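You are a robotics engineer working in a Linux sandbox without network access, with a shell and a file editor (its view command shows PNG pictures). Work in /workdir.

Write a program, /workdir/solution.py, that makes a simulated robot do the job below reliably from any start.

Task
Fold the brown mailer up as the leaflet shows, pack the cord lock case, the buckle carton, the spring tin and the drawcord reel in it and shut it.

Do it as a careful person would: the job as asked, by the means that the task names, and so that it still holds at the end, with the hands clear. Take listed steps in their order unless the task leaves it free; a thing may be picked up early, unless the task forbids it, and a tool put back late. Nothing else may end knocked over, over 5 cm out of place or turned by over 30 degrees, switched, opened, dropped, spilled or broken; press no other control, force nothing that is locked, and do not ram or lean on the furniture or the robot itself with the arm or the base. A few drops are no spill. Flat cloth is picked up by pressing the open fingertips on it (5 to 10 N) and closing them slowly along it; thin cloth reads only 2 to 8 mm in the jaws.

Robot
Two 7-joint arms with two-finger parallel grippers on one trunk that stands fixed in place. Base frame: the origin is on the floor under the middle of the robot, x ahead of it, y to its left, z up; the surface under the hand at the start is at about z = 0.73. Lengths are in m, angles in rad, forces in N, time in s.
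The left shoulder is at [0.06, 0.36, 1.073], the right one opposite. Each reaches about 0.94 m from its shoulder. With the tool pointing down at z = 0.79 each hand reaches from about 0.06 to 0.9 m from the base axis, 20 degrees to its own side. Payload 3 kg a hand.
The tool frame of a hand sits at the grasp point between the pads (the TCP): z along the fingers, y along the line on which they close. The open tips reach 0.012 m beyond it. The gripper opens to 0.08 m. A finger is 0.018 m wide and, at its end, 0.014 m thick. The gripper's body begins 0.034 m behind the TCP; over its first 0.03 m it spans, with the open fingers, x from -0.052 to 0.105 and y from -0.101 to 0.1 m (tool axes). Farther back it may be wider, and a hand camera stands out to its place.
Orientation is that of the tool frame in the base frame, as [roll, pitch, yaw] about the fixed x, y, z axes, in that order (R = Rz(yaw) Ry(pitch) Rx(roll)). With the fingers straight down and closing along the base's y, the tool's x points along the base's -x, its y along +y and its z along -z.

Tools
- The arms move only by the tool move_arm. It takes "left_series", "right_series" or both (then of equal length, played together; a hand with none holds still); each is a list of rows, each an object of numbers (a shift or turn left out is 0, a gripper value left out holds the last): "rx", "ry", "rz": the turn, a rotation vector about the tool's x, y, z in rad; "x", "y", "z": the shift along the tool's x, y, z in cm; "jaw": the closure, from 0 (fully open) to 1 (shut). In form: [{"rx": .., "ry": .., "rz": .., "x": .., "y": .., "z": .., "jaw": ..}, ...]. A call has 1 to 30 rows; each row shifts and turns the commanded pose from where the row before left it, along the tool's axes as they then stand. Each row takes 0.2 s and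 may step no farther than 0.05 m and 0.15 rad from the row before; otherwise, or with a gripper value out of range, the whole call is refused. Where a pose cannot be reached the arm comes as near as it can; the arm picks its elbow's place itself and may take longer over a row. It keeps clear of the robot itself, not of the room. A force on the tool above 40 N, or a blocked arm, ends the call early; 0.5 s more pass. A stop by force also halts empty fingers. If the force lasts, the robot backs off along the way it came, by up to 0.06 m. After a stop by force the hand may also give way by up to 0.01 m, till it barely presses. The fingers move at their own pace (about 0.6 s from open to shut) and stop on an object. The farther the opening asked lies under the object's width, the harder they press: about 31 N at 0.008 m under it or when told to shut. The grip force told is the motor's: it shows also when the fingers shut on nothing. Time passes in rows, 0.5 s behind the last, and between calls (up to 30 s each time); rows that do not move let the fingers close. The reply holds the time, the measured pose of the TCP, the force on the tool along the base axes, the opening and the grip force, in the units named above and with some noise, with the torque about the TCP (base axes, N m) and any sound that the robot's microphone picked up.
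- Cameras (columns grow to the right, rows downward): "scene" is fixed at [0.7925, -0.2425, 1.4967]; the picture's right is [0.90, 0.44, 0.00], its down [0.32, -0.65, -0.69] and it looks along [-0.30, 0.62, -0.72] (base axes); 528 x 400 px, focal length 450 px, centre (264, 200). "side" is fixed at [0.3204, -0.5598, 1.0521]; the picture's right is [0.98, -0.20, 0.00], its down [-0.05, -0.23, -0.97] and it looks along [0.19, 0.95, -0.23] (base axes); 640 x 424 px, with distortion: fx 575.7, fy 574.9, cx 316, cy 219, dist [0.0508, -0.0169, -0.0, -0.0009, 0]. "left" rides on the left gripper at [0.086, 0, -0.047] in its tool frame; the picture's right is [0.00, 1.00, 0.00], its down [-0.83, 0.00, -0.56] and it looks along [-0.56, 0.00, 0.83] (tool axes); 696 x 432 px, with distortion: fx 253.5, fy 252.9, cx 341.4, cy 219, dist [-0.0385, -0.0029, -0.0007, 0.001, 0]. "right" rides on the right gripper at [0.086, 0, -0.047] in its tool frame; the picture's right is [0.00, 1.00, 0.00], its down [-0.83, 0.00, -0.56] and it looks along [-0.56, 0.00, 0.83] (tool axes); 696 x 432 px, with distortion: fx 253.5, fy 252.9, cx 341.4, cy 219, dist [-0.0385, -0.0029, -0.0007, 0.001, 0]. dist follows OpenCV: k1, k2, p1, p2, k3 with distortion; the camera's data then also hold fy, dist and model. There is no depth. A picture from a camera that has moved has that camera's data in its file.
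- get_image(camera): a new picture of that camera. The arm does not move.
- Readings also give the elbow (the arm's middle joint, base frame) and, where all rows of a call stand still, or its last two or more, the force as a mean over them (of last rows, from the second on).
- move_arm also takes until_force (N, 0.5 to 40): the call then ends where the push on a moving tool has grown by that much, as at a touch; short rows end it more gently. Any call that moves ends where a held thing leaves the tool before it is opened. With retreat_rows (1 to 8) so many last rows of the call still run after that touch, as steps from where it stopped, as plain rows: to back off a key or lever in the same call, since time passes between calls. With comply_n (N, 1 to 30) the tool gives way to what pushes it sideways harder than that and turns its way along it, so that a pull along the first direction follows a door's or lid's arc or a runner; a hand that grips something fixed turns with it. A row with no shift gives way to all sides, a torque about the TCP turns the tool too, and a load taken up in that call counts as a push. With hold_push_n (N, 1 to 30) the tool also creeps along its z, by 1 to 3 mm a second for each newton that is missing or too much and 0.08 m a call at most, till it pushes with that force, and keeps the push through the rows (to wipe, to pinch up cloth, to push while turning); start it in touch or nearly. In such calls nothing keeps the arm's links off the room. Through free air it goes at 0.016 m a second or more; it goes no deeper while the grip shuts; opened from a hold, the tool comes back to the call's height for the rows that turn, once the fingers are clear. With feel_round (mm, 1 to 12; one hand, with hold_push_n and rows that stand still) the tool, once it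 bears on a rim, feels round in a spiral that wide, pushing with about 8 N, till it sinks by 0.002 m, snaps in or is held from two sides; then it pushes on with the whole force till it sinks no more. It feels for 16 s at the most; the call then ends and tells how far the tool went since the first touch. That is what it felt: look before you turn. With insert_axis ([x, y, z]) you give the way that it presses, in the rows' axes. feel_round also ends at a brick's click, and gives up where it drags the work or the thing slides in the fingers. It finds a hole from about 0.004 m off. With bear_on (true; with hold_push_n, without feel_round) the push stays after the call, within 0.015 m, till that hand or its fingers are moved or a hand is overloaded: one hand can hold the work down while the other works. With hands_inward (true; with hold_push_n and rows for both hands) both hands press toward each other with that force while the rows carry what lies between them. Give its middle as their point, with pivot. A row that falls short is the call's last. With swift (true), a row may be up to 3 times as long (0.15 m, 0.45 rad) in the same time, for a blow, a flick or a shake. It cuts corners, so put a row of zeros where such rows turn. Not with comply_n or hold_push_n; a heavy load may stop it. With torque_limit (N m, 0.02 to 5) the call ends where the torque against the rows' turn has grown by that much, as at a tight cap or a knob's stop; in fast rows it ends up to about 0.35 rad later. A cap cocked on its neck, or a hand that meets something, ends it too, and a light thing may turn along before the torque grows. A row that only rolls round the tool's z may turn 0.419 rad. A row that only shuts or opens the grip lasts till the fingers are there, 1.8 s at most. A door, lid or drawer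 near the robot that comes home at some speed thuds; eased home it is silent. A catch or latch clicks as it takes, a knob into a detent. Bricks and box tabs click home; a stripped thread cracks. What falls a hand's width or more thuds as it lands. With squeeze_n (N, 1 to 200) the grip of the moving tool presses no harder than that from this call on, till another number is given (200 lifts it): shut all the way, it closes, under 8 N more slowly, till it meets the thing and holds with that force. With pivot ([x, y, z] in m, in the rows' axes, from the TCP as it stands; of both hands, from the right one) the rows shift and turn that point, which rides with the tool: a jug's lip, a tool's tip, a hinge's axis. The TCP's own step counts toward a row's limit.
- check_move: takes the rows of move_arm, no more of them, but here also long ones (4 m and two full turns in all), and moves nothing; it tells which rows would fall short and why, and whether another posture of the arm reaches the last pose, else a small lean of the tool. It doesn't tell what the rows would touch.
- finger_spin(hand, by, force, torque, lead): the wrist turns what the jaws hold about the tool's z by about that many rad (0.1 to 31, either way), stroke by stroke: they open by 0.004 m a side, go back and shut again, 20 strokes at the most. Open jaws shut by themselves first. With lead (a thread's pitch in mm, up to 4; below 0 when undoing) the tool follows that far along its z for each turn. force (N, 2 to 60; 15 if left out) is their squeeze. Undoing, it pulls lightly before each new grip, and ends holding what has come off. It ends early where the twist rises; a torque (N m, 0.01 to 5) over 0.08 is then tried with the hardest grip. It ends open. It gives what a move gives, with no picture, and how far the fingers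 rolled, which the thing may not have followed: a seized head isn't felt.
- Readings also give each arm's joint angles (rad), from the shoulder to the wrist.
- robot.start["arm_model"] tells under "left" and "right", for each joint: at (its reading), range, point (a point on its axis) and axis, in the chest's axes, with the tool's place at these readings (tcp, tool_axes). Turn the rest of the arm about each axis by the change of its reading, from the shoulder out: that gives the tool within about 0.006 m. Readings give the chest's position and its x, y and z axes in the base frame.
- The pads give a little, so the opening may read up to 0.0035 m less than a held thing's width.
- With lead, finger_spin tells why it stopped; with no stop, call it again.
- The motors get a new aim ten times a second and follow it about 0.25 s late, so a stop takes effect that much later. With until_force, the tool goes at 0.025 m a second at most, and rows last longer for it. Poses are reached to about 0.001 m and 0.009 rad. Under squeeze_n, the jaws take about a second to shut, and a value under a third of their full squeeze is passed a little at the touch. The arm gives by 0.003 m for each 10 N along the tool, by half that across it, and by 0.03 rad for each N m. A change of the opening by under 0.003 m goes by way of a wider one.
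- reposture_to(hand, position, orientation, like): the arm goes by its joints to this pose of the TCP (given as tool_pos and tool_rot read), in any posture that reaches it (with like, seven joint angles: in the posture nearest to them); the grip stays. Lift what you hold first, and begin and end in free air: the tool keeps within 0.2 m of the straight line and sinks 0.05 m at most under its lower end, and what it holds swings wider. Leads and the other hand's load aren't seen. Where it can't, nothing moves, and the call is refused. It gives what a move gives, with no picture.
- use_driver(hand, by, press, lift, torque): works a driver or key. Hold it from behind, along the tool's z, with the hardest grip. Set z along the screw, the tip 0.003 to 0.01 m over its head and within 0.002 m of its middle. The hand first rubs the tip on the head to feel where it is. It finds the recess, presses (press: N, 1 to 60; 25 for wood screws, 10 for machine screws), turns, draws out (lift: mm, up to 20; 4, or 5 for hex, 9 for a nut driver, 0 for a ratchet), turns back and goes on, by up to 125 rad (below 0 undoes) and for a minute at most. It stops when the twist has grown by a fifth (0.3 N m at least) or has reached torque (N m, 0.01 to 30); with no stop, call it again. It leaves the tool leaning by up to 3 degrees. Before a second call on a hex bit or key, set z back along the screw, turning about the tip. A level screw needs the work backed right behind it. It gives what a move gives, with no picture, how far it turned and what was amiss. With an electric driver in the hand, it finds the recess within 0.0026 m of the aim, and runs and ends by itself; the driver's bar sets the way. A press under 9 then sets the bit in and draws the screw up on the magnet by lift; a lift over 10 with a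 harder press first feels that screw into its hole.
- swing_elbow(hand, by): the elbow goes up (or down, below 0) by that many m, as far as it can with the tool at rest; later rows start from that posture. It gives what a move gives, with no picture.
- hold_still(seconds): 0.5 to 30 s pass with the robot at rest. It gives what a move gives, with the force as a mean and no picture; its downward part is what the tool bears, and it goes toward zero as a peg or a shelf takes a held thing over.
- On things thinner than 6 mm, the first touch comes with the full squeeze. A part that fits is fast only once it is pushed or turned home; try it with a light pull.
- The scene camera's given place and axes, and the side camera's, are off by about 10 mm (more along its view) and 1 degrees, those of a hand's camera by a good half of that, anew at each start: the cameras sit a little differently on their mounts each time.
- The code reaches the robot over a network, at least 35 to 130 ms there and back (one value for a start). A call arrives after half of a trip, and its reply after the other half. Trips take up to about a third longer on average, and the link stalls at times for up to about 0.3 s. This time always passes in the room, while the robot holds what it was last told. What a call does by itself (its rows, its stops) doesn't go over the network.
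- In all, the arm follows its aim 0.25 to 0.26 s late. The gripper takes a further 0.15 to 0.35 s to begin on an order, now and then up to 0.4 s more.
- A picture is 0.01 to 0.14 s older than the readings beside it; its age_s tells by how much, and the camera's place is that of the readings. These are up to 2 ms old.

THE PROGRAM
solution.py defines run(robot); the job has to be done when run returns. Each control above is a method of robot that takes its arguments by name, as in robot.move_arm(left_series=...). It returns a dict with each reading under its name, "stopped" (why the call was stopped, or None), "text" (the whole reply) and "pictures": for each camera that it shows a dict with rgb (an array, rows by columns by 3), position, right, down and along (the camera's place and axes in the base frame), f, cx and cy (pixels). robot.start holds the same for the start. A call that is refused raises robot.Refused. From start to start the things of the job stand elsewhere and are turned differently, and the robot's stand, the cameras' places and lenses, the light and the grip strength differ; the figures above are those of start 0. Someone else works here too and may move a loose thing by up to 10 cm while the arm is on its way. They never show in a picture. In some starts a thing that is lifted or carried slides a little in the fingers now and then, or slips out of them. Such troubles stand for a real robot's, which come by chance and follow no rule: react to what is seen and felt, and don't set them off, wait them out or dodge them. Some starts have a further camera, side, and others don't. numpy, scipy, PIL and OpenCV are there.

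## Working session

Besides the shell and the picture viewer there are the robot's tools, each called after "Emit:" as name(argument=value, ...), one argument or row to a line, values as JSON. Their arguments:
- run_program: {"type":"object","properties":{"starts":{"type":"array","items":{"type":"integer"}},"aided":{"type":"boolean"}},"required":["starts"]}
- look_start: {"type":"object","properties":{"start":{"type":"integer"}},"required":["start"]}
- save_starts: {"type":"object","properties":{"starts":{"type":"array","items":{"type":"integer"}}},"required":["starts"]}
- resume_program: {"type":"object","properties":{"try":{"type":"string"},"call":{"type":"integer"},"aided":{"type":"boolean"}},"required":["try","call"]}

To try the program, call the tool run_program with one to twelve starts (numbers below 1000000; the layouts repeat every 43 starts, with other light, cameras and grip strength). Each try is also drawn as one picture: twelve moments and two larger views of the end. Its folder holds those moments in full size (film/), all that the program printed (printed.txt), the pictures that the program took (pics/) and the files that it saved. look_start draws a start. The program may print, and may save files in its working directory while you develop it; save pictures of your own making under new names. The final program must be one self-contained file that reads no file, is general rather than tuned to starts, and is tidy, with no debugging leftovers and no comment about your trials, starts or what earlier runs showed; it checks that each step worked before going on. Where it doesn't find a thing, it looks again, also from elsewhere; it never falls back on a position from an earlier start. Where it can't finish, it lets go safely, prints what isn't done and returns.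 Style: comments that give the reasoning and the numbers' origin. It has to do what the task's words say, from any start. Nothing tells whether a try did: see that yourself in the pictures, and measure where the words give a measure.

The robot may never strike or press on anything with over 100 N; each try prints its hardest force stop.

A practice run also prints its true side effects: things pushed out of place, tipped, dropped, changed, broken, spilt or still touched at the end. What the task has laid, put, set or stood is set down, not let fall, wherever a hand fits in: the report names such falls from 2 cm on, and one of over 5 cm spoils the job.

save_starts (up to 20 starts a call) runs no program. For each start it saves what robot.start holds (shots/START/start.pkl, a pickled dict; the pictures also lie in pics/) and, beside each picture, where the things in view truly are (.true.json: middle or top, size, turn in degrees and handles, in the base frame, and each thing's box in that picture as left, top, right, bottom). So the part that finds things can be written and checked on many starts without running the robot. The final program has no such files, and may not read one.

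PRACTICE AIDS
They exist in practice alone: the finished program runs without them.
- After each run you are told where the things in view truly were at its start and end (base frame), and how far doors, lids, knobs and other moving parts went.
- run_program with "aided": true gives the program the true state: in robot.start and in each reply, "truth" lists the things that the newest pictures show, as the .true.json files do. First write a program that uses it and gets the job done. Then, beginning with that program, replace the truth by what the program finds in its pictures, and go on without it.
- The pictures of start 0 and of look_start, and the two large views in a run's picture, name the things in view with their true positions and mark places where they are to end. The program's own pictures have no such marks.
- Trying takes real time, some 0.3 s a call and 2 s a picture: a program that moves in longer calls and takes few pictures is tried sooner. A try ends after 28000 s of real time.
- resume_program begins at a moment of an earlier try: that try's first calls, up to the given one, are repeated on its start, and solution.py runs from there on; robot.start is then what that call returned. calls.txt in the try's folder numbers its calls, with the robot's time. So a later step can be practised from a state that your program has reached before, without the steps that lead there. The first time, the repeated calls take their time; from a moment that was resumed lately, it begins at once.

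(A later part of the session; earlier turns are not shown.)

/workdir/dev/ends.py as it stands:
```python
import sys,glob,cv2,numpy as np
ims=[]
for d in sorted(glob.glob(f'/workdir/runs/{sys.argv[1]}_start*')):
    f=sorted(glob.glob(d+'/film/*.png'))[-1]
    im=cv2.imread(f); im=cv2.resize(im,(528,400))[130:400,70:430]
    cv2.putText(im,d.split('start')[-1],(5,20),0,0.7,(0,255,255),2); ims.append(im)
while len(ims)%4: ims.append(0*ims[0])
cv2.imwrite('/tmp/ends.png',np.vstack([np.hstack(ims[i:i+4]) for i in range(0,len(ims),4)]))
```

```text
truly, at the end (base frame, m): brown mailer middle [0.49, 0.133, 0.731], turned -88.0 degrees; cord lock case middle [0.515, 0.155, 0.744], turned 92.0 degrees; brown mailer inside top [0.494, 0.133, 0.733], turned -88.0 degrees; buckle carton middle [0.468, 0.094, 0.743], turned 92.0 degrees; spring tin middle [0.519, 0.09, 0.743], turned 107.0 degrees; drawcord reel middle [0.463, 0.169, 0.743], turned -27.0 degrees; brown mailer left wall top middle [0.487, 0.223, 0.79], turned to 89.0 degrees (shut 90.0, open 0.0); brown mailer right wall top middle [0.493, 0.043, 0.79], turned to 81.8 degrees (shut 90.0, open 0.0); brown mailer left lid wing middle [0.493, 0.213, 0.767], turned to 94.6 degrees (shut 90.0, open 0.0); brown mailer left outer wall middle [0.487, 0.226, 0.761], turned to 89.5 degrees (shut 90.0, open 0.0); brown mailer left inner wall middle [0.487, 0.219, 0.761], turned to 90.3 degrees (shut 90.0, open 0.0); brown mailer left back ear middle [0.52, 0.224, 0.761], turned to 89.4 degrees (shut 90.0, open 0.0); brown mailer left front ear middle [0.455, 0.222, 0.759], turned to 89.5 degrees (shut 90.0, open 0.0); brown mailer right lid wing middle [0.499, 0.052, 0.767], turned to 92.9 degrees (shut 90.0, open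 0.0); brown mailer right outer wall middle [0.493, 0.04, 0.761], turned to 89.5 degrees (shut 90.0, open 0.0); brown mailer right inner wall middle [0.493, 0.047, 0.762], turned to 97.4 degrees (shut 90.0, open 0.0)
truly, parts that move: brown mailer right outer wall turns from 90 (shut) to 0 (open) degrees: -0 at the start, -0 to 93.3 on the way, 89.5 at the end; brown mailer right back ear turns from 90 (shut) to 0 (open) degrees: 0 at the start, 0 to 143.4 on the way, 89.5 at the end; brown mailer right wall top turns from 90 (shut) to 0 (open) degrees: 0 at the start, -0.5 to 98.1 on the way, 81.8 at the end; brown mailer right inner wall turns from 90 (shut) to 0 (open) degrees: 0 at the start, 0 to 109.6 on the way, 97.4 at the end; brown mailer back wall turns from 90 (shut) to 0 (open) degrees: -0 at the start, -0 to 91.3 on the way, 85.6 at the end; brown mailer right front ear turns from 90 (shut) to 0 (open) degrees: -0 at the start, -0 to 97.3 on the way, 89.5 at the end; brown mailer right lid wing turns from 90 (shut) to 0 (open) degrees: 0 at the start, -1.2 to 172 on the way, 92.9 at the end; brown mailer left inner wall turns from 90 (shut) to 0 (open) degrees: 0 at the start, 0 to 111.5 on the way, 90.3 at the end
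The mailer is folded, packed and shut.

start 314: the program ran to its end; ended at 701 s after 369 calls; force stops 0; side effects: none; picture: runs/109_start314/film.png
truly, at the start (base frame, m): brown mailer middle [0.483, 0.067, 0.731], turned -59.0 degrees; cord lock case middle [0.648, 0.37, 0.741], turned 87.0 degrees; brown mailer inside top [0.486, 0.069, 0.733], turned -59.0 degrees; buckle carton middle [0.767, 0.368, 0.74], turned -1.0 degrees; spring tin middle [0.507, 0.355, 0.74], turned -108.0 degrees; drawcord reel middle [0.461, 0.42, 0.74], turned -178.0 degrees; brown mailer front wall middle [0.41, 0.023, 0.731], turned to 0.0 degrees (shut 90.0, open 0.0); brown mailer back wall middle [0.555, 0.11, 0.731], turned to -0.0 degrees (shut 90.0, open 0.0); brown mailer right outer wall middle [0.545, -0.039, 0.731], turned to -0.0 degrees (shut 90.0, open 0.0); brown mailer right front ear middle [0.47, -0.074, 0.731], turned to -0.0 degrees (shut 90.0, open 0.0); brown mailer right back ear middle [0.613, 0.011, 0.731], turned to 0.0 degrees (shut 90.0, open 0.0); brown mailer right wall top middle [0.562, -0.066, 0.731], turned to 0.0 degrees (shut 90.0, open 0.0); brown mailer left outer wall middle [0.42, 0.172, 0.731], turned to -0.0 degrees (shut 90.0, open 0.0); brown mailer left front ear middle [0.353, 0.122, 0.731], turned to -0.0 degrees (shut 90.0, open 0.0); brown mailer left back ear middle [0.495, 0.207, 0.731], turned to 0.0 degrees (shut 90.0, open 0.0); brown mailer right inner wall middle [0.578, -0.094, 0.731], turned to 0.0 degrees (shut 90.0, open 0.0)
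truly, at the end (base frame, m): brown mailer middle [0.474, 0.038, 0.731], turned -88.0 degrees; cord lock case middle [0.502, 0.06, 0.744], turned 92.0 degrees; brown mailer inside top [0.478, 0.038, 0.733], turned -88.0 degrees; buckle carton middle [0.452, -0.003, 0.743], turned 92.0 degrees; spring tin middle [0.504, -0.006, 0.743], turned -108.0 degrees; drawcord reel middle [0.448, 0.07, 0.743], turned -146.0 degrees; brown mailer left wall top middle [0.471, 0.128, 0.789], turned to 94.2 degrees (shut 90.0, open 0.0); brown mailer right wall top middle [0.477, -0.052, 0.79], turned to 83.5 degrees (shut 90.0, open 0.0); brown mailer left lid wing middle [0.474, 0.118, 0.767], turned to 94.5 degrees (shut 90.0, open 0.0); brown mailer left outer wall middle [0.471, 0.131, 0.761], turned to 89.5 degrees (shut 90.0, open 0.0); brown mailer left back ear middle [0.503, 0.129, 0.76], turned to 89.5 degrees (shut 90.0, open 0.0); brown mailer left inner wall middle [0.471, 0.124, 0.761], turned to 85.1 degrees (shut 90.0, open 0.0); brown mailer right lid wing middle [0.48, -0.043, 0.767], turned to 93.7 degrees (shut 90.0, open 0.0); brown mailer right outer wall middle [0.477, -0.056, 0.761], turned to 89.5 degrees (shut 90.0, open 0.0); brown mailer left front ear middle [0.44, 0.127, 0.76], turned to 89.5 degrees (shut 90.0, open 0.0); brown mailer right inner wall middle [0.477, -0.048, 0.762], turned to 95.8 degrees (shut 90.0, open 0.0)
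truly, parts that move: brown mailer front wall turns from 90 (shut) to 0 (open) degrees: 0 at the start, 0 to 124.8 on the way, 88.8 at the end; brown mailer back wall turns from 90 (shut) to 0 (open) degrees: -0 at the start, -0.1 to 91.3 on the way, 88.2 at the end; brown mailer right outer wall turns from 90 (shut) to 0 (open) degrees: -0 at the start, -0 to 92.7 on the way, 89.5 at the end; brown mailer right front ear turns from 90 (shut) to 0 (open) degrees: -0 at the start, -0.2 to 95.9 on the way, 89.5 at the end; brown mailer right back ear turns from 90 (shut) to 0 (open) degrees: 0 at the start, 0 to 144.8 on the way, 89.5 at the end; brown mailer right wall top turns from 90 (shut) to 0 (open) degrees: 0 at the start, -0.5 to 92.7 on the way, 83.5 at the end; brown mailer left outer wall turns from 90 (shut) to 0 (open) degrees: -0 at the start, -0 to 90.4 on the way, 89.5 at the end; brown mailer left front ear turns from 90 (shut) to 0 (open) degrees: -0 at the start, -0 to 90 on the way, 89.5 at the end
The mailer is folded, packed and shut.

start 315: the program ran to its end; ended at 776 s after 396 calls; force stops 0; side effects: none; picture: runs/109_start315/film.png
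truly, at the start (base frame, m): brown mailer middle [0.445, 0.042, 0.731], turned -105.0 degrees; cord lock case middle [0.594, 0.366, 0.741], turned 161.0 degrees; brown mailer inside top [0.449, 0.041, 0.733], turned -105.0 degrees; buckle carton middle [0.603, 0.237, 0.74], turned -28.0 degrees; spring tin middle [0.689, 0.252, 0.74], turned -149.0 degrees; drawcord reel middle [0.462, 0.468, 0.74], turned 38.0 degrees; brown mailer right back ear middle [0.495, -0.09, 0.731], turned to 0.0 degrees (shut 90.0, open 0.0); brown mailer right outer wall middle [0.412, -0.076, 0.731], turned to -0.0 degrees (shut 90.0, open 0.0); brown mailer back wall middle [0.526, 0.02, 0.731], turned to -0.0 degrees (shut 90.0, open 0.0); brown mailer right wall top middle [0.404, -0.107, 0.731], turned to 0.0 degrees (shut 90.0, open 0.0); brown mailer right lid wing middle [0.58, -0.102, 0.731], turned to 0.0 degrees (shut 90.0, open 0.0); brown mailer right inner wall middle [0.395, -0.138, 0.731], turned to 0.0 degrees (shut 90.0, open 0.0); brown mailer lid middle [0.606, -0.002, 0.731], turned to -0.0 degrees (shut 90.0, open 0.0); brown mailer right front ear middle [0.334, -0.046, 0.731], turned to -0.0 degrees (shut 90.0, open 0.0); brown mailer front wall middle [0.364, 0.064, 0.731], turned to 0.0 degrees (shut 90.0, open 0.0); brown mailer left inner wall middle [0.494, 0.222, 0.731], turned to 0.0 degrees (shut 90.0, open 0.0)
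truly, at the end (base frame, m): brown mailer middle [0.485, 0.035, 0.731], turned -90.0 degrees; cord lock case middle [0.514, 0.057, 0.744], turned -90.0 degrees; brown mailer inside top [0.489, 0.035, 0.733], turned -90.0 degrees; buckle carton middle [0.463, -0.004, 0.743], turned -90.0 degrees; spring tin middle [0.513, -0.009, 0.743], turned 142.0 degrees; drawcord reel middle [0.461, 0.068, 0.743], turned -51.0 degrees; brown mailer left wall top middle [0.485, 0.125, 0.79], turned to 88.4 degrees (shut 90.0, open 0.0); brown mailer right wall top middle [0.486, -0.056, 0.79], turned to 87.5 degrees (shut 90.0, open 0.0); brown mailer left lid wing middle [0.488, 0.116, 0.768], turned to 92.4 degrees (shut 90.0, open 0.0); brown mailer right lid wing middle [0.489, -0.046, 0.768], turned to 93.4 degrees (shut 90.0, open 0.0); brown mailer left outer wall middle [0.485, 0.128, 0.761], turned to 89.5 degrees (shut 90.0, open 0.0); brown mailer right outer wall middle [0.486, -0.059, 0.761], turned to 89.5 degrees (shut 90.0, open 0.0); brown mailer left inner wall middle [0.485, 0.121, 0.761], turned to 90.9 degrees (shut 90.0, open 0.0); brown mailer right inner wall middle [0.486, -0.052, 0.761], turned to 91.7 degrees (shut 90.0, open 0.0); brown mailer left front ear middle [0.453, 0.125, 0.76], turned to 89.5 degrees (shut 90.0, open 0.0); brown mailer right front ear middle [0.454, -0.056, 0.76], turned to 89.5 degrees (shut 90.0, open 0.0)
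truly, parts that move: brown mailer right back ear turns from 90 (shut) to 0 (open) degrees: 0 at the start, 0 to 145.5 on the way, 89.5 at the end; brown mailer right outer wall turns from 90 (shut) to 0 (open) degrees: -0 at the start, -0.4 to 93.2 on the way, 89.5 at the end; brown mailer back wall turns from 90 (shut) to 0 (open) degrees: -0 at the start, -0.1 to 91.3 on the way, 87.6 at the end; brown mailer right wall top turns from 90 (shut) to 0 (open) degrees: 0 at the start, -0.5 to 96.6 on the way, 87.5 at the end; brown mailer right lid wing turns from 90 (shut) to 0 (open) degrees: 0 at the start, -1.5 to 172 on the way, 93.4 at the end; brown mailer right inner wall turns from 90 (shut) to 0 (open) degrees: 0 at the start, 0 to 111 on the way, 91.7 at the end; brown mailer lid turns from 90 (shut) to 0 (open) degrees: -0 at the start, -0 to 92.9 on the way, 92.9 at the end; brown mailer right front ear turns from 90 (shut) to 0 (open) degrees: -0 at the start, -0 to 97.1 on the way, 89.5 at the end
packing the spring tin: stopped in row 24 (left hand): the held thing left the tool; the commanded pose is now the measured one
The mailer is folded, packed and shut.

start 316: the program ran to its end; ended at 737 s after 386 calls; force stops 0; side effects: none; picture: runs/109_start316/film.png
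truly, at the start (base frame, m): brown mailer middle [0.559, 0.171, 0.731], turned 37.0 degrees; cord lock case middle [0.466, 0.496, 0.741], turned 155.0 degrees; brown mailer inside top [0.556, 0.174, 0.733], turned 37.0 degrees; buckle carton middle [0.613, 0.51, 0.74], turned -99.0 degrees; spring tin middle [0.605, 0.43, 0.74], turned 25.0 degrees; drawcord reel middle [0.83, 0.433, 0.74], turned 171.0 degrees; brown mailer left inner wall middle [0.41, 0.059, 0.731], turned to 0.0 degrees (shut 90.0, open 0.0); brown mailer left wall top middle [0.435, 0.078, 0.731], turned to 0.0 degrees (shut 90.0, open 0.0); brown mailer left outer wall middle [0.461, 0.097, 0.731], turned to -0.0 degrees (shut 90.0, open 0.0); brown mailer left front ear middle [0.518, 0.036, 0.731], turned to -0.0 degrees (shut 90.0, open 0.0); brown mailer left back ear middle [0.418, 0.168, 0.731], turned to 0.0 degrees (shut 90.0, open 0.0); brown mailer tuck flap middle [0.41, 0.368, 0.731], turned to -0.0 degrees (shut 90.0, open 0.0); brown mailer left lid wing middle [0.375, 0.243, 0.731], turned to 0.0 degrees (shut 90.0, open 0.0); brown mailer lid middle [0.458, 0.305, 0.731], turned to -0.0 degrees (shut 90.0, open 0.0); brown mailer front wall middle [0.61, 0.104, 0.731], turned to 0.0 degrees (shut 90.0, open 0.0); brown mailer back wall middle [0.508, 0.239, 0.731], turned to -0.0 degrees (shut 90.0, open 0.0)
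truly, at the end (base frame, m): brown mailer middle [0.537, 0.08, 0.731], turned -88.0 degrees; cord lock case middle [0.564, 0.104, 0.744], turned 92.0 degrees; brown mailer inside top [0.541, 0.08, 0.733], turned -88.0 degrees; buckle carton middle [0.517, 0.039, 0.743], turned 92.0 degrees; spring tin middle [0.566, 0.037, 0.743], turned -25.0 degrees; drawcord reel middle [0.509, 0.113, 0.743], turned -128.0 degrees; brown mailer right wall top middle [0.54, -0.01, 0.79], turned to 82.9 degrees (shut 90.0, open 0.0); brown mailer left wall top middle [0.534, 0.17, 0.79], turned to 85.5 degrees (shut 90.0, open 0.0); brown mailer right lid wing middle [0.545, -0.001, 0.766], turned to 93.3 degrees (shut 90.0, open 0.0); brown mailer right outer wall middle [0.54, -0.014, 0.761], turned to 89.5 degrees (shut 90.0, open 0.0); brown mailer left lid wing middle [0.539, 0.16, 0.766], turned to 94.0 degrees (shut 90.0, open 0.0); brown mailer left outer wall middle [0.534, 0.173, 0.761], turned to 89.5 degrees (shut 90.0, open 0.0); brown mailer right inner wall middle [0.54, -0.007, 0.762], turned to 96.4 degrees (shut 90.0, open 0.0); brown mailer left inner wall middle [0.534, 0.166, 0.762], turned to 93.7 degrees (shut 90.0, open 0.0); brown mailer right front ear middle [0.509, -0.011, 0.759], turned to 89.5 degrees (shut 90.0, open 0.0); brown mailer left back ear middle [0.566, 0.171, 0.76], turned to 89.5 degrees (shut 90.0, open 0.0)
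truly, parts that move: brown mailer left inner wall turns from 90 (shut) to 0 (open) degrees: 0 at the start, 0 to 109.6 on the way, 93.7 at the end; brown mailer left wall top turns from 90 (shut) to 0 (open) degrees: 0 at the start, 0 to 88.1 on the way, 85.5 at the end; brown mailer left outer wall turns from 90 (shut) to 0 (open) degrees: -0 at the start, -0 to 90.4 on the way, 89.5 at the end; brown mailer left front ear turns from 90 (shut) to 0 (open) degrees: -0 at the start, -0.2 to 90 on the way, 89.5 at the end; brown mailer left back ear turns from 90 (shut) to 0 (open) degrees: 0 at the start, 0 to 147.7 on the way, 89.5 at the end; brown mailer tuck flap turns from 90 (shut) to 0 (open) degrees: -0 at the start, -2.2 to 108.6 on the way, 84 at the end; brown mailer left lid wing turns from 90 (shut) to 0 (open) degrees: 0 at the start, -0.5 to 172 on the way, 94 at the end; brown mailer lid turns from 90 (shut) to 0 (open) degrees: -0 at the start, -0 to 95 on the way, 95 at the end
The mailer is folded, packed and shut.

start 317: the program ran to its end; ended at 776 s after 398 calls; force stops 0; side effects: none; picture: runs/109_start317/film.png
truly, at the start (base frame, m): brown mailer middle [0.457, 0.111, 0.731], turned 151.0 degrees; cord lock case middle [0.507, 0.41, 0.741], turned 21.0 degrees; brown mailer inside top [0.455, 0.107, 0.733], turned 151.0 degrees; buckle carton middle [0.689, 0.282, 0.74], turned -110.0 degrees; spring tin middle [0.518, 0.323, 0.74], turned 32.0 degrees; drawcord reel middle [0.599, 0.362, 0.74], turned -98.0 degrees; brown mailer back wall middle [0.416, 0.037, 0.731], turned to -0.0 degrees (shut 90.0, open 0.0); brown mailer lid middle [0.375, -0.036, 0.731], turned to -0.0 degrees (shut 90.0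, open 0.0); brown mailer right back ear middle [0.317, 0.094, 0.731], turned to 0.0 degrees (shut 90.0, open 0.0); brown mailer left back ear middle [0.516, -0.018, 0.731], turned to 0.0 degrees (shut 90.0, open 0.0); brown mailer right lid wing middle [0.285, 0.014, 0.731], turned to 0.0 degrees (shut 90.0, open 0.0); brown mailer left lid wing middle [0.465, -0.087, 0.731], turned to 0.0 degrees (shut 90.0, open 0.0); brown mailer right outer wall middle [0.35, 0.17, 0.731], turned to -0.0 degrees (shut 90.0, open 0.0); brown mailer left outer wall middle [0.564, 0.051, 0.731], turned to -0.0 degrees (shut 90.0, open 0.0); brown mailer tuck flap middle [0.337, -0.105, 0.731], turned to -0.0 degrees (shut 90.0, open 0.0); brown mailer front wall middle [0.498, 0.184, 0.731], turned to 0.0 degrees (shut 90.0, open 0.0)
truly, at the end (base frame, m): brown mailer middle [0.493, 0.028, 0.731], turned -89.0 degrees; cord lock case middle [0.522, 0.053, 0.744], turned 91.0 degrees; brown mailer inside top [0.497, 0.028, 0.733], turned -89.0 degrees; buckle carton middle [0.471, -0.013, 0.743], turned -89.0 degrees; spring tin middle [0.521, -0.016, 0.743], turned 69.0 degrees; drawcord reel middle [0.467, 0.06, 0.743], turned -66.0 degrees; brown mailer right wall top middle [0.494, -0.062, 0.79], turned to 85.7 degrees (shut 90.0, open 0.0); brown mailer left wall top middle [0.491, 0.119, 0.789], turned to 91.8 degrees (shut 90.0, open 0.0); brown mailer right lid wing middle [0.497, -0.052, 0.767], turned to 93.3 degrees (shut 90.0, open 0.0); brown mailer right outer wall middle [0.494, -0.065, 0.761], turned to 89.5 degrees (shut 90.0, open 0.0); brown mailer left lid wing middle [0.494, 0.109, 0.767], turned to 93.7 degrees (shut 90.0, open 0.0); brown mailer left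 outer wall middle [0.491, 0.122, 0.761], turned to 89.5 degrees (shut 90.0, open 0.0); brown mailer right inner wall middle [0.494, -0.058, 0.762], turned to 93.6 degrees (shut 90.0, open 0.0); brown mailer right front ear middle [0.463, -0.062, 0.76], turned to 89.5 degrees (shut 90.0, open 0.0); brown mailer left inner wall middle [0.491, 0.115, 0.761], turned to 87.5 degrees (shut 90.0, open 0.0); brown mailer left front ear middle [0.459, 0.118, 0.76], turned to 89.5 degrees (shut 90.0, open 0.0)
truly, parts that move: brown mailer back wall turns from 90 (shut) to 0 (open) degrees: -0 at the start, -0 to 91.3 on the way, 88.4 at the end; brown mailer lid turns from 90 (shut) to 0 (open) degrees: -0 at the start, -0 to 93.1 on the way, 93 at the end; brown mailer right back ear turns from 90 (shut) to 0 (open) degrees: 0 at the start, 0 to 146.8 on the way, 89.5 at the end; brown mailer left back ear turns from 90 (shut) to 0 (open) degrees: 0 at the start, 0 to 146.1 on the way, 89.5 at the end; brown mailer right lid wing turns from 90 (shut) to 0 (open) degrees: 0 at the start, -0.9 to 172 on the way, 93.3 at the end; brown mailer left lid wing turns from 90 (shut) to 0 (open) degrees: 0 at the start, -1.5 to 172 on the way, 93.7 at the end; brown mailer right outer wall turns from 90 (shut) to 0 (open) degrees: -0 at the start, -0.4 to 93 on the way, 89.5 at the end; brown mailer left outer wall turns from 90 (shut) to 0 (open) degrees: -0 at the start, -0 to 90.4 on the way, 89.5 at the end
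rolling in the right wall: the lid has slid in the jaws
shutting the lid: it found no way there; nothing moved
The mailer is folded, packed and shut.

start 320: the program ran to its end; ended at 763 s after 400 calls; force stops 1, the hardest at 40 N; side effects: none; picture: runs/109_start320/film.png
truly, at the start (base frame, m): brown mailer middle [0.561, 0.145, 0.731], turned -144.0 degrees; cord lock case middle [0.465, 0.301, 0.741], turned 65.0 degrees; brown mailer inside top [0.563, 0.142, 0.733], turned -144.0 degrees; buckle carton middle [0.482, 0.435, 0.74], turned -161.0 degrees; spring tin middle [0.508, 0.574, 0.74], turned 131.0 degrees; drawcord reel middle [0.777, 0.516, 0.74], turned -62.0 degrees; brown mailer back wall middle [0.61, 0.076, 0.731], turned to -0.0 degrees (shut 90.0, open 0.0); brown mailer lid middle [0.659, 0.009, 0.731], turned to -0.0 degrees (shut 90.0, open 0.0); brown mailer right lid wing middle [0.575, -0.052, 0.731], turned to 0.0 degrees (shut 90.0, open 0.0); brown mailer right back ear middle [0.517, 0.011, 0.731], turned to 0.0 degrees (shut 90.0, open 0.0); brown mailer tuck flap middle [0.705, -0.055, 0.731], turned to -0.0 degrees (shut 90.0, open 0.0); brown mailer left lid wing middle [0.743, 0.069, 0.731], turned to 0.0 degrees (shut 90.0, open 0.0); brown mailer right outer wall middle [0.461, 0.074, 0.731], turned to -0.0 degrees (shut 90.0, open 0.0); brown mailer left back ear middle [0.702, 0.144, 0.731], turned to 0.0 degrees (shut 90.0, open 0.0); brown mailer right wall top middle [0.435, 0.055, 0.731], turned to 0.0 degrees (shut 90.0, open 0.0); liner ring middle [0.525, -0.165, 0.75], turned -90.0 degrees
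truly, at the end (base frame, m): brown mailer middle [0.487, 0.137, 0.731], turned -90.0 degrees; cord lock case middle [0.514, 0.159, 0.744], turned 91.0 degrees; brown mailer inside top [0.491, 0.137, 0.733], turned -90.0 degrees; drawcord reel middle [0.465, 0.169, 0.743], turned -2.0 degrees; brown mailer left wall top middle [0.486, 0.227, 0.79], turned to 87.9 degrees (shut 90.0, open 0.0); brown mailer right wall top middle [0.487, 0.046, 0.789], turned to 93.1 degrees (shut 90.0, open 0.0); brown mailer left lid wing middle [0.491, 0.216, 0.768], turned to 96.0 degrees (shut 90.0, open 0.0); brown mailer left outer wall middle [0.486, 0.23, 0.761], turned to 89.5 degrees (shut 90.0, open 0.0); brown mailer right lid wing middle [0.492, 0.056, 0.768], turned to 94.6 degrees (shut 90.0, open 0.0); brown mailer left inner wall middle [0.486, 0.223, 0.761], turned to 91.4 degrees (shut 90.0, open 0.0); brown mailer right outer wall middle [0.487, 0.043, 0.761], turned to 89.5 degrees (shut 90.0, open 0.0); brown mailer left front ear middle [0.455, 0.227, 0.759], turned to 89.5 degrees (shut 90.0, open 0.0); brown mailer left back ear middle [0.519, 0.227, 0.761], turned to 89.4 degrees (shut 90.0, open 0.0); brown mailer right front ear middle [0.456, 0.046, 0.759], turned to 89.5 degrees (shut 90.0, open 0.0); brown mailer right back ear middle [0.52, 0.047, 0.761], turned to 89.4 degrees (shut 90.0, open 0.0); liner ring middle [0.525, -0.165, 0.75], turned -90.0 degrees
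truly, parts that move: brown mailer back wall turns from 90 (shut) to 0 (open) degrees: -0 at the start, -0.1 to 91.3 on the way, 86 at the end; brown mailer lid turns from 90 (shut) to 0 (open) degrees: -0 at the start, -2.7 to 94 on the way, 94 at the end; brown mailer right lid wing turns from 90 (shut) to 0 (open) degrees: 0 at the start, -1.7 to 172 on the way, 94.6 at the end; brown mailer right back ear turns from 90 (shut) to 0 (open) degrees: 0 at the start, 0 to 147.7 on the way, 89.4 at the end; brown mailer tuck flap turns from 90 (shut) to 0 (open) degrees: -0 at the start, -1.5 to 104.7 on the way, 85 at the end; brown mailer left lid wing turns from 90 (shut) to 0 (open) degrees: 0 at the start, -1.5 to 172 on the way, 96 at the end; brown mailer right outer wall turns from 90 (shut) to 0 (open) degrees: -0 at the start, -0 to 92.7 on the way, 89.5 at the end; brown mailer left back ear turns from 90 (shut) to 0 (open) degrees: 0 at the start, 0 to 143.9 on the way, 89.4 at the end
The mailer is folded, packed and shut.

start 349: the program ran to its end; ended at 766 s after 412 calls; force stops 0; side effects: none; picture: runs/109_start349/film.png
truly, at the start (base frame, m): brown mailer middle [0.419, 0.108, 0.731], turned -68.0 degrees; cord lock case middle [0.624, 0.378, 0.741], turned -35.0 degrees; brown mailer inside top [0.423, 0.11, 0.733], turned -68.0 degrees; buckle carton middle [0.572, 0.492, 0.74], turned 54.0 degrees; spring tin middle [0.387, 0.368, 0.74], turned 53.0 degrees; drawcord reel middle [0.531, 0.365, 0.74], turned 25.0 degrees; brown mailer front wall middle [0.342, 0.076, 0.731], turned to 0.0 degrees (shut 90.0, open 0.0); brown mailer right outer wall middle [0.466, -0.005, 0.731], turned to -0.0 degrees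 (shut 90.0, open 0.0); brown mailer right front ear middle [0.386, -0.029, 0.731], turned to -0.0 degrees (shut 90.0, open 0.0); brown mailer back wall middle [0.498, 0.141, 0.731], turned to -0.0 degrees (shut 90.0, open 0.0); brown mailer right wall top middle [0.478, -0.035, 0.731], turned to 0.0 degrees (shut 90.0, open 0.0); brown mailer right back ear middle [0.54, 0.034, 0.731], turned to 0.0 degrees (shut 90.0, open 0.0); brown mailer left inner wall middle [0.348, 0.281, 0.731], turned to 0.0 degrees (shut 90.0, open 0.0); brown mailer right inner wall middle [0.491, -0.064, 0.731], turned to 0.0 degrees (shut 90.0, open 0.0); brown mailer left front ear middle [0.299, 0.182, 0.731], turned to -0.0 degrees (shut 90.0, open 0.0); brown mailer left outer wall middle [0.373, 0.222, 0.731], turned to -0.0 degrees (shut 90.0, open 0.0)
truly, at the end (base frame, m): brown mailer middle [0.48, 0.137, 0.731], turned -88.0 degrees; cord lock case middle [0.508, 0.162, 0.744], turned 92.0 degrees; brown mailer inside top [0.484, 0.138, 0.733], turned -88.0 degrees; buckle carton middle [0.458, 0.096, 0.743], turned 92.0 degrees; spring tin middle [0.508, 0.094, 0.743], turned 153.0 degrees; drawcord reel middle [0.453, 0.17, 0.743], turned -27.0 degrees; brown mailer left wall top middle [0.477, 0.228, 0.79], turned to 88.1 degrees (shut 90.0, open 0.0); brown mailer right wall top middle [0.483, 0.047, 0.79], turned to 81.7 degrees (shut 90.0, open 0.0); brown mailer left lid wing middle [0.481, 0.219, 0.767], turned to 92.3 degrees (shut 90.0, open 0.0); brown mailer left outer wall middle [0.477, 0.231, 0.761], turned to 89.5 degrees (shut 90.0, open 0.0); brown mailer left inner wall middle [0.477, 0.224, 0.761], turned to 91.2 degrees (shut 90.0, open 0.0); brown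 mailer left back ear middle [0.509, 0.229, 0.76], turned to 89.5 degrees (shut 90.0, open 0.0); brown mailer right lid wing middle [0.486, 0.057, 0.767], turned to 92.7 degrees (shut 90.0, open 0.0); brown mailer right outer wall middle [0.483, 0.044, 0.761], turned to 89.6 degrees (shut 90.0, open 0.0); brown mailer left front ear middle [0.446, 0.226, 0.759], turned to 89.5 degrees (shut 90.0, open 0.0); brown mailer right inner wall middle [0.483, 0.051, 0.762], turned to 97.5 degrees (shut 90.0, open 0.0)
truly, parts that move: brown mailer front wall turns from 90 (shut) to 0 (open) degrees: 0 at the start, 0 to 124.8 on the way, 89.2 at the end; brown mailer right outer wall turns from 90 (shut) to 0 (open) degrees: -0 at the start, -0.1 to 91.7 on the way, 89.6 at the end; brown mailer right front ear turns from 90 (shut) to 0 (open) degrees: -0 at the start, -0 to 93.8 on the way, 89.5 at the end; brown mailer back wall turns from 90 (shut) to 0 (open) degrees: -0 at the start, -0.1 to 91.3 on the way, 87.6 at the end; brown mailer right wall top turns from 90 (shut) to 0 (open) degrees: 0 at the start, -0.4 to 96.4 on the way, 81.7 at the end; brown mailer right back ear turns from 90 (shut) to 0 (open) degrees: 0 at the start, 0 to 141.7 on the way, 89.5 at the end; brown mailer left inner wall turns from 90 (shut) to 0 (open) degrees: 0 at the start, 0 to 105.2 on the way, 91.2 at the end; brown mailer right inner wall turns from 90 (shut) to 0 (open) degrees: 0 at the start, 0 to 111 on the way, 97.5 at the end
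making room: stopped in row 10 (left hand): the held thing left the tool; the commanded pose is now the measured one
The mailer is folded, packed and shut.
```

```bash
cd /workdir; python3 dev/ends.py 109; ls runs/109_start320 runs/109_start320/film; ls runs/109_start320/pics | grep png | tail -32 | tr '\n' ' '; echo; for s in 310 320; do echo == $s; grep -n -i -B2 -A2 "force\b.*stop\|stopped\|40 N" runs/109_start$s/calls.txt | cut -c1-220 | head -40; done; head -5 runs/109_start320/calls.txt | cut -c1-200
```

```text
runs/109_start320:
calls.txt
film
film.png
pics
printed.txt
solution.py

runs/109_start320/film:
00_0s.png
01_31s.png
02_68s.png
03_97s.png
04_130s.png
05_185s.png
06_245s.png
07_343s.png
08_424s.png
09_525s.png
10_722s.png
11_763s.png
227_right.png 232_left.png 240_right.png 256_left.png 281_right.png 283_right.png 290_left.png 315_left.png 318_left.png 330_left.png 331_left.png 334_left.png 344_left.png 345_left.png 349_left.png 353_left.png 363_left.png 364_left.png 368_left.png 378_left.png 381_right.png 387_left.png 395_left.png 397_left.png 407_left.png 409_left.png 416_right.png 425_right.png 427_right.png 435_right.png 448_left.png 449_right.png 
== 310
== 320
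1 0.1 s get_image
2 0.2 s get_image
3 7.0 s reposture_to
4 7.1 s get_image
5 11.5 s reposture_to
```

View /workdir/runs/109_start320/film.png

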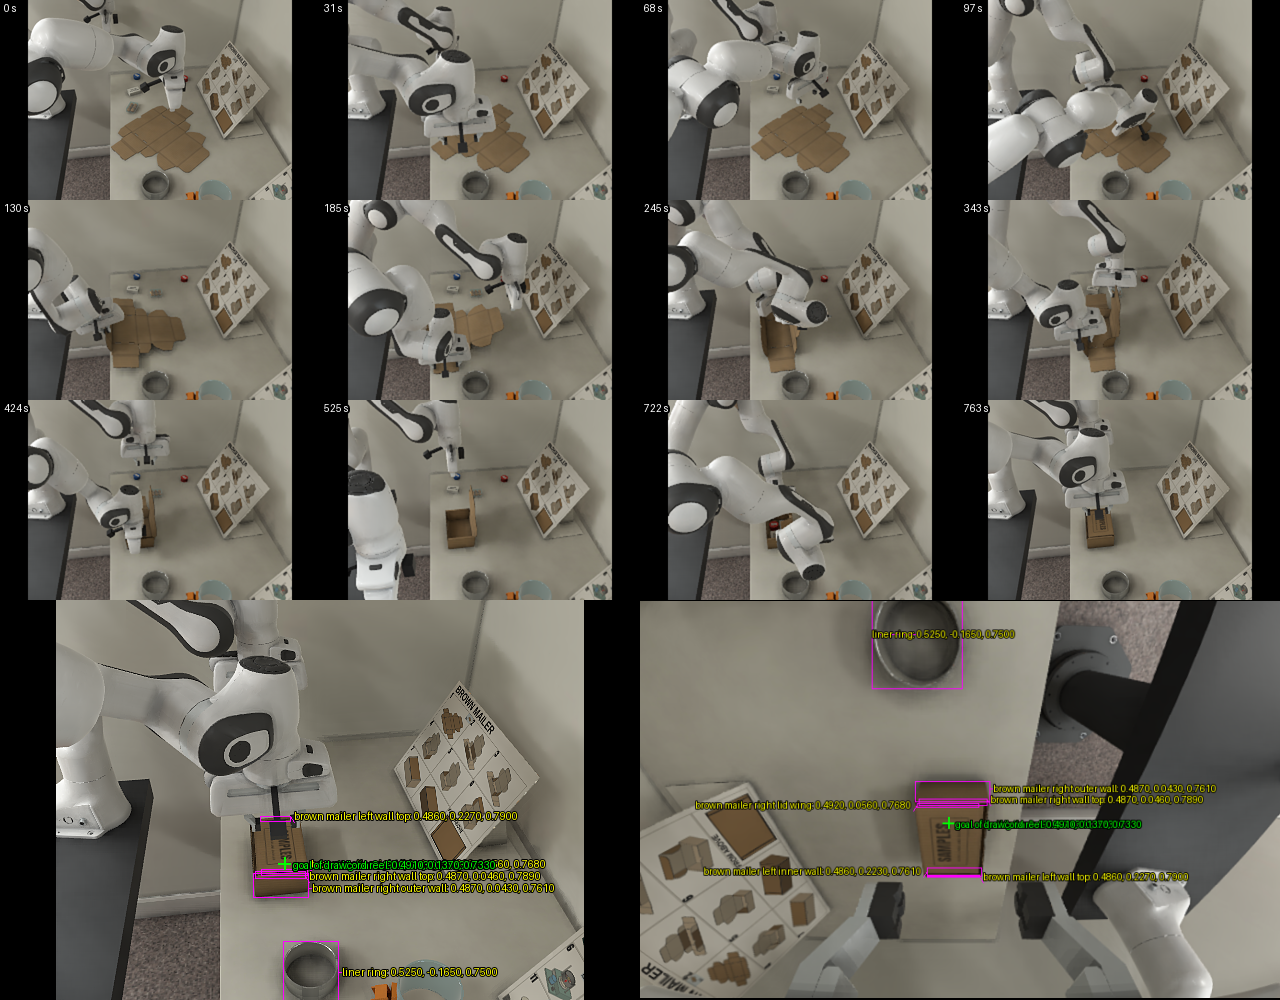

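View /tmp/ends.png

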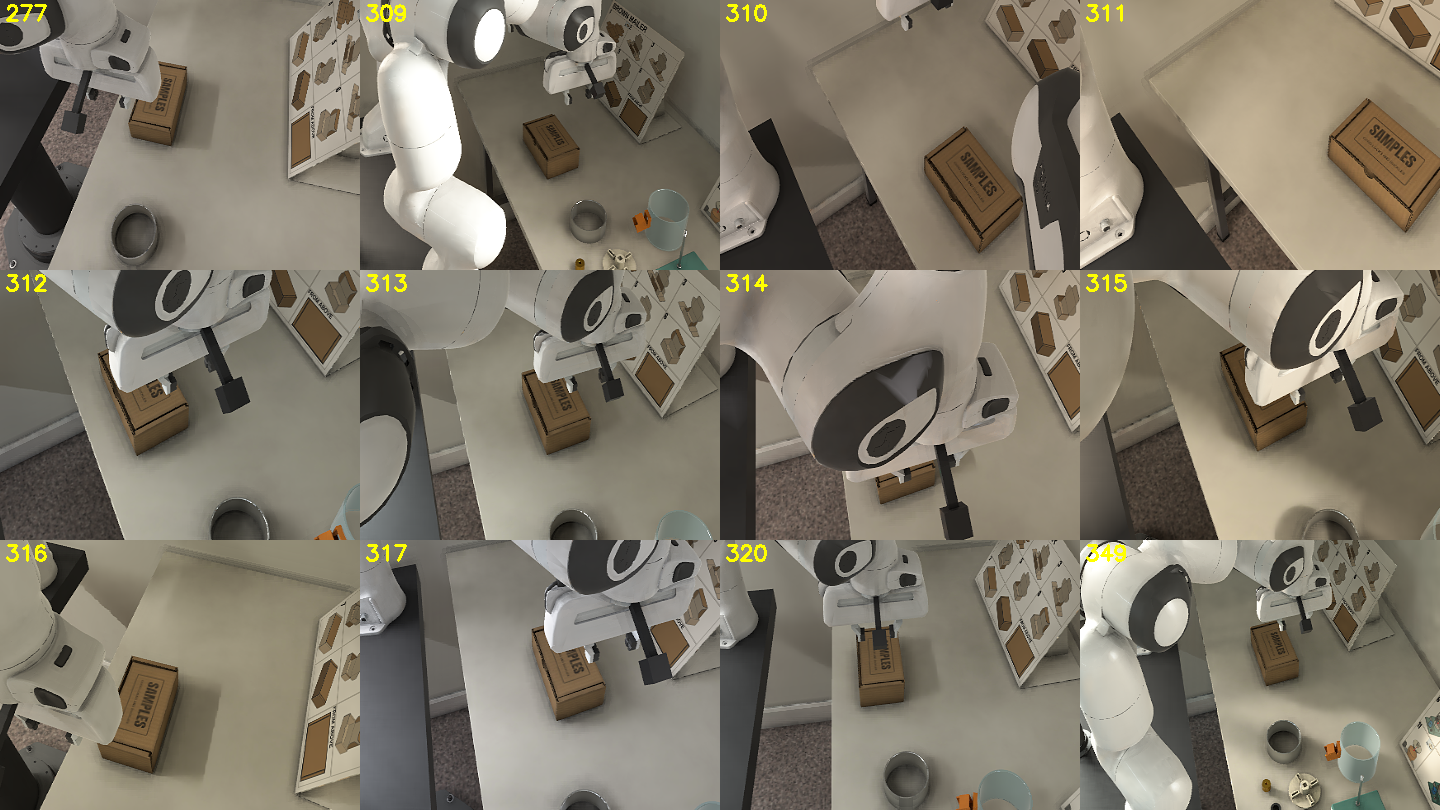

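```bash
cd /workdir; python3 - <<'P'
import cv2,glob,numpy as np
a=[f'runs/109_start320/pics/{n}.png' for n in ('368_left','378_left')]+sorted(glob.glob('runs/109_start314/pics/*.png'))[-2:]
print(a)
im=[cv2.resize(cv2.imread(f),(696,432)) for f in a]
cv2.imwrite('/tmp/chk.png',np.vstack([np.hstack(im[:2]),np.hstack(im[2:])]))
P
cmp solution.py runs/109_start320/solution.py && echo same
echo slips: $(cat runs/10[789]_start*/printed.txt | grep -c "left the tool") in $(grep -l "left the tool" runs/10[789]_start*/printed.txt | wc -l)
echo missed: $(cat runs/10[789]_start*/printed.txt | grep -c "not in the jaws") in $(grep -l "not in the jaws" runs/10[789]_start*/printed.txt | wc -l)
echo other: $(grep -l "stands at\|no way there\|has slid\|does not look" runs/10[789]_start*/printed.txt | wc -l)
echo done: $(grep -l "folded, packed and shut" runs/10[789]_start*/printed.txt | wc -l)
```

```text
['runs/109_start320/pics/368_left.png', 'runs/109_start320/pics/378_left.png', 'runs/109_start314/pics/416_left.png', 'runs/109_start314/pics/417_right.png']
same
slips: 12 in 10
missed: 5 in 5
other: 10
done: 36
```

View /tmp/chk.png

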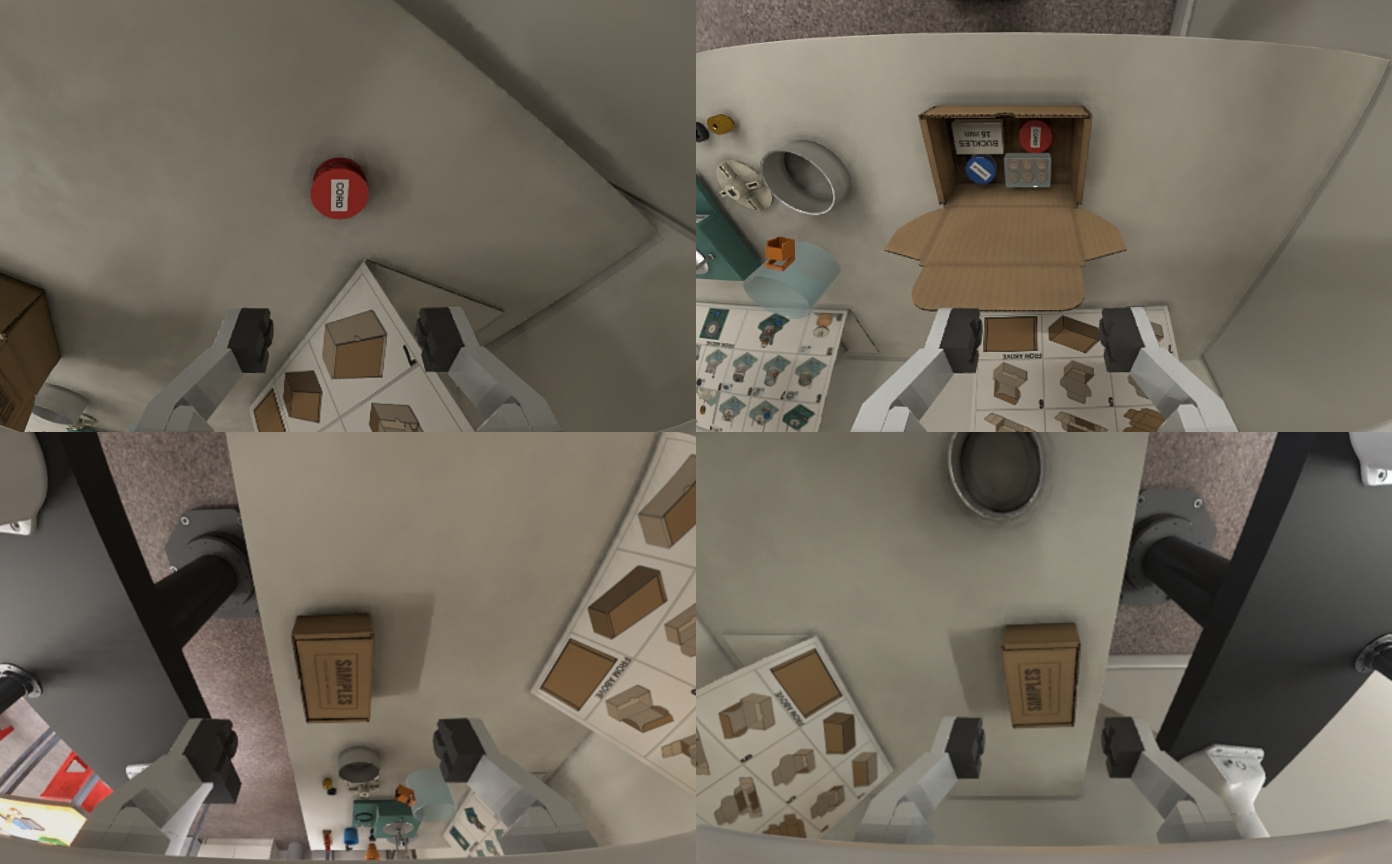

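```bash
cd /workdir; for r in 107_start285 108_start296 109_start349; do cmp solution.py runs/$r/solution.py && echo same $r; done; python3 -m py_compile solution.py && echo compiles
```

```text
same 107_start285
same 108_start296
same 109_start349
compiles
```

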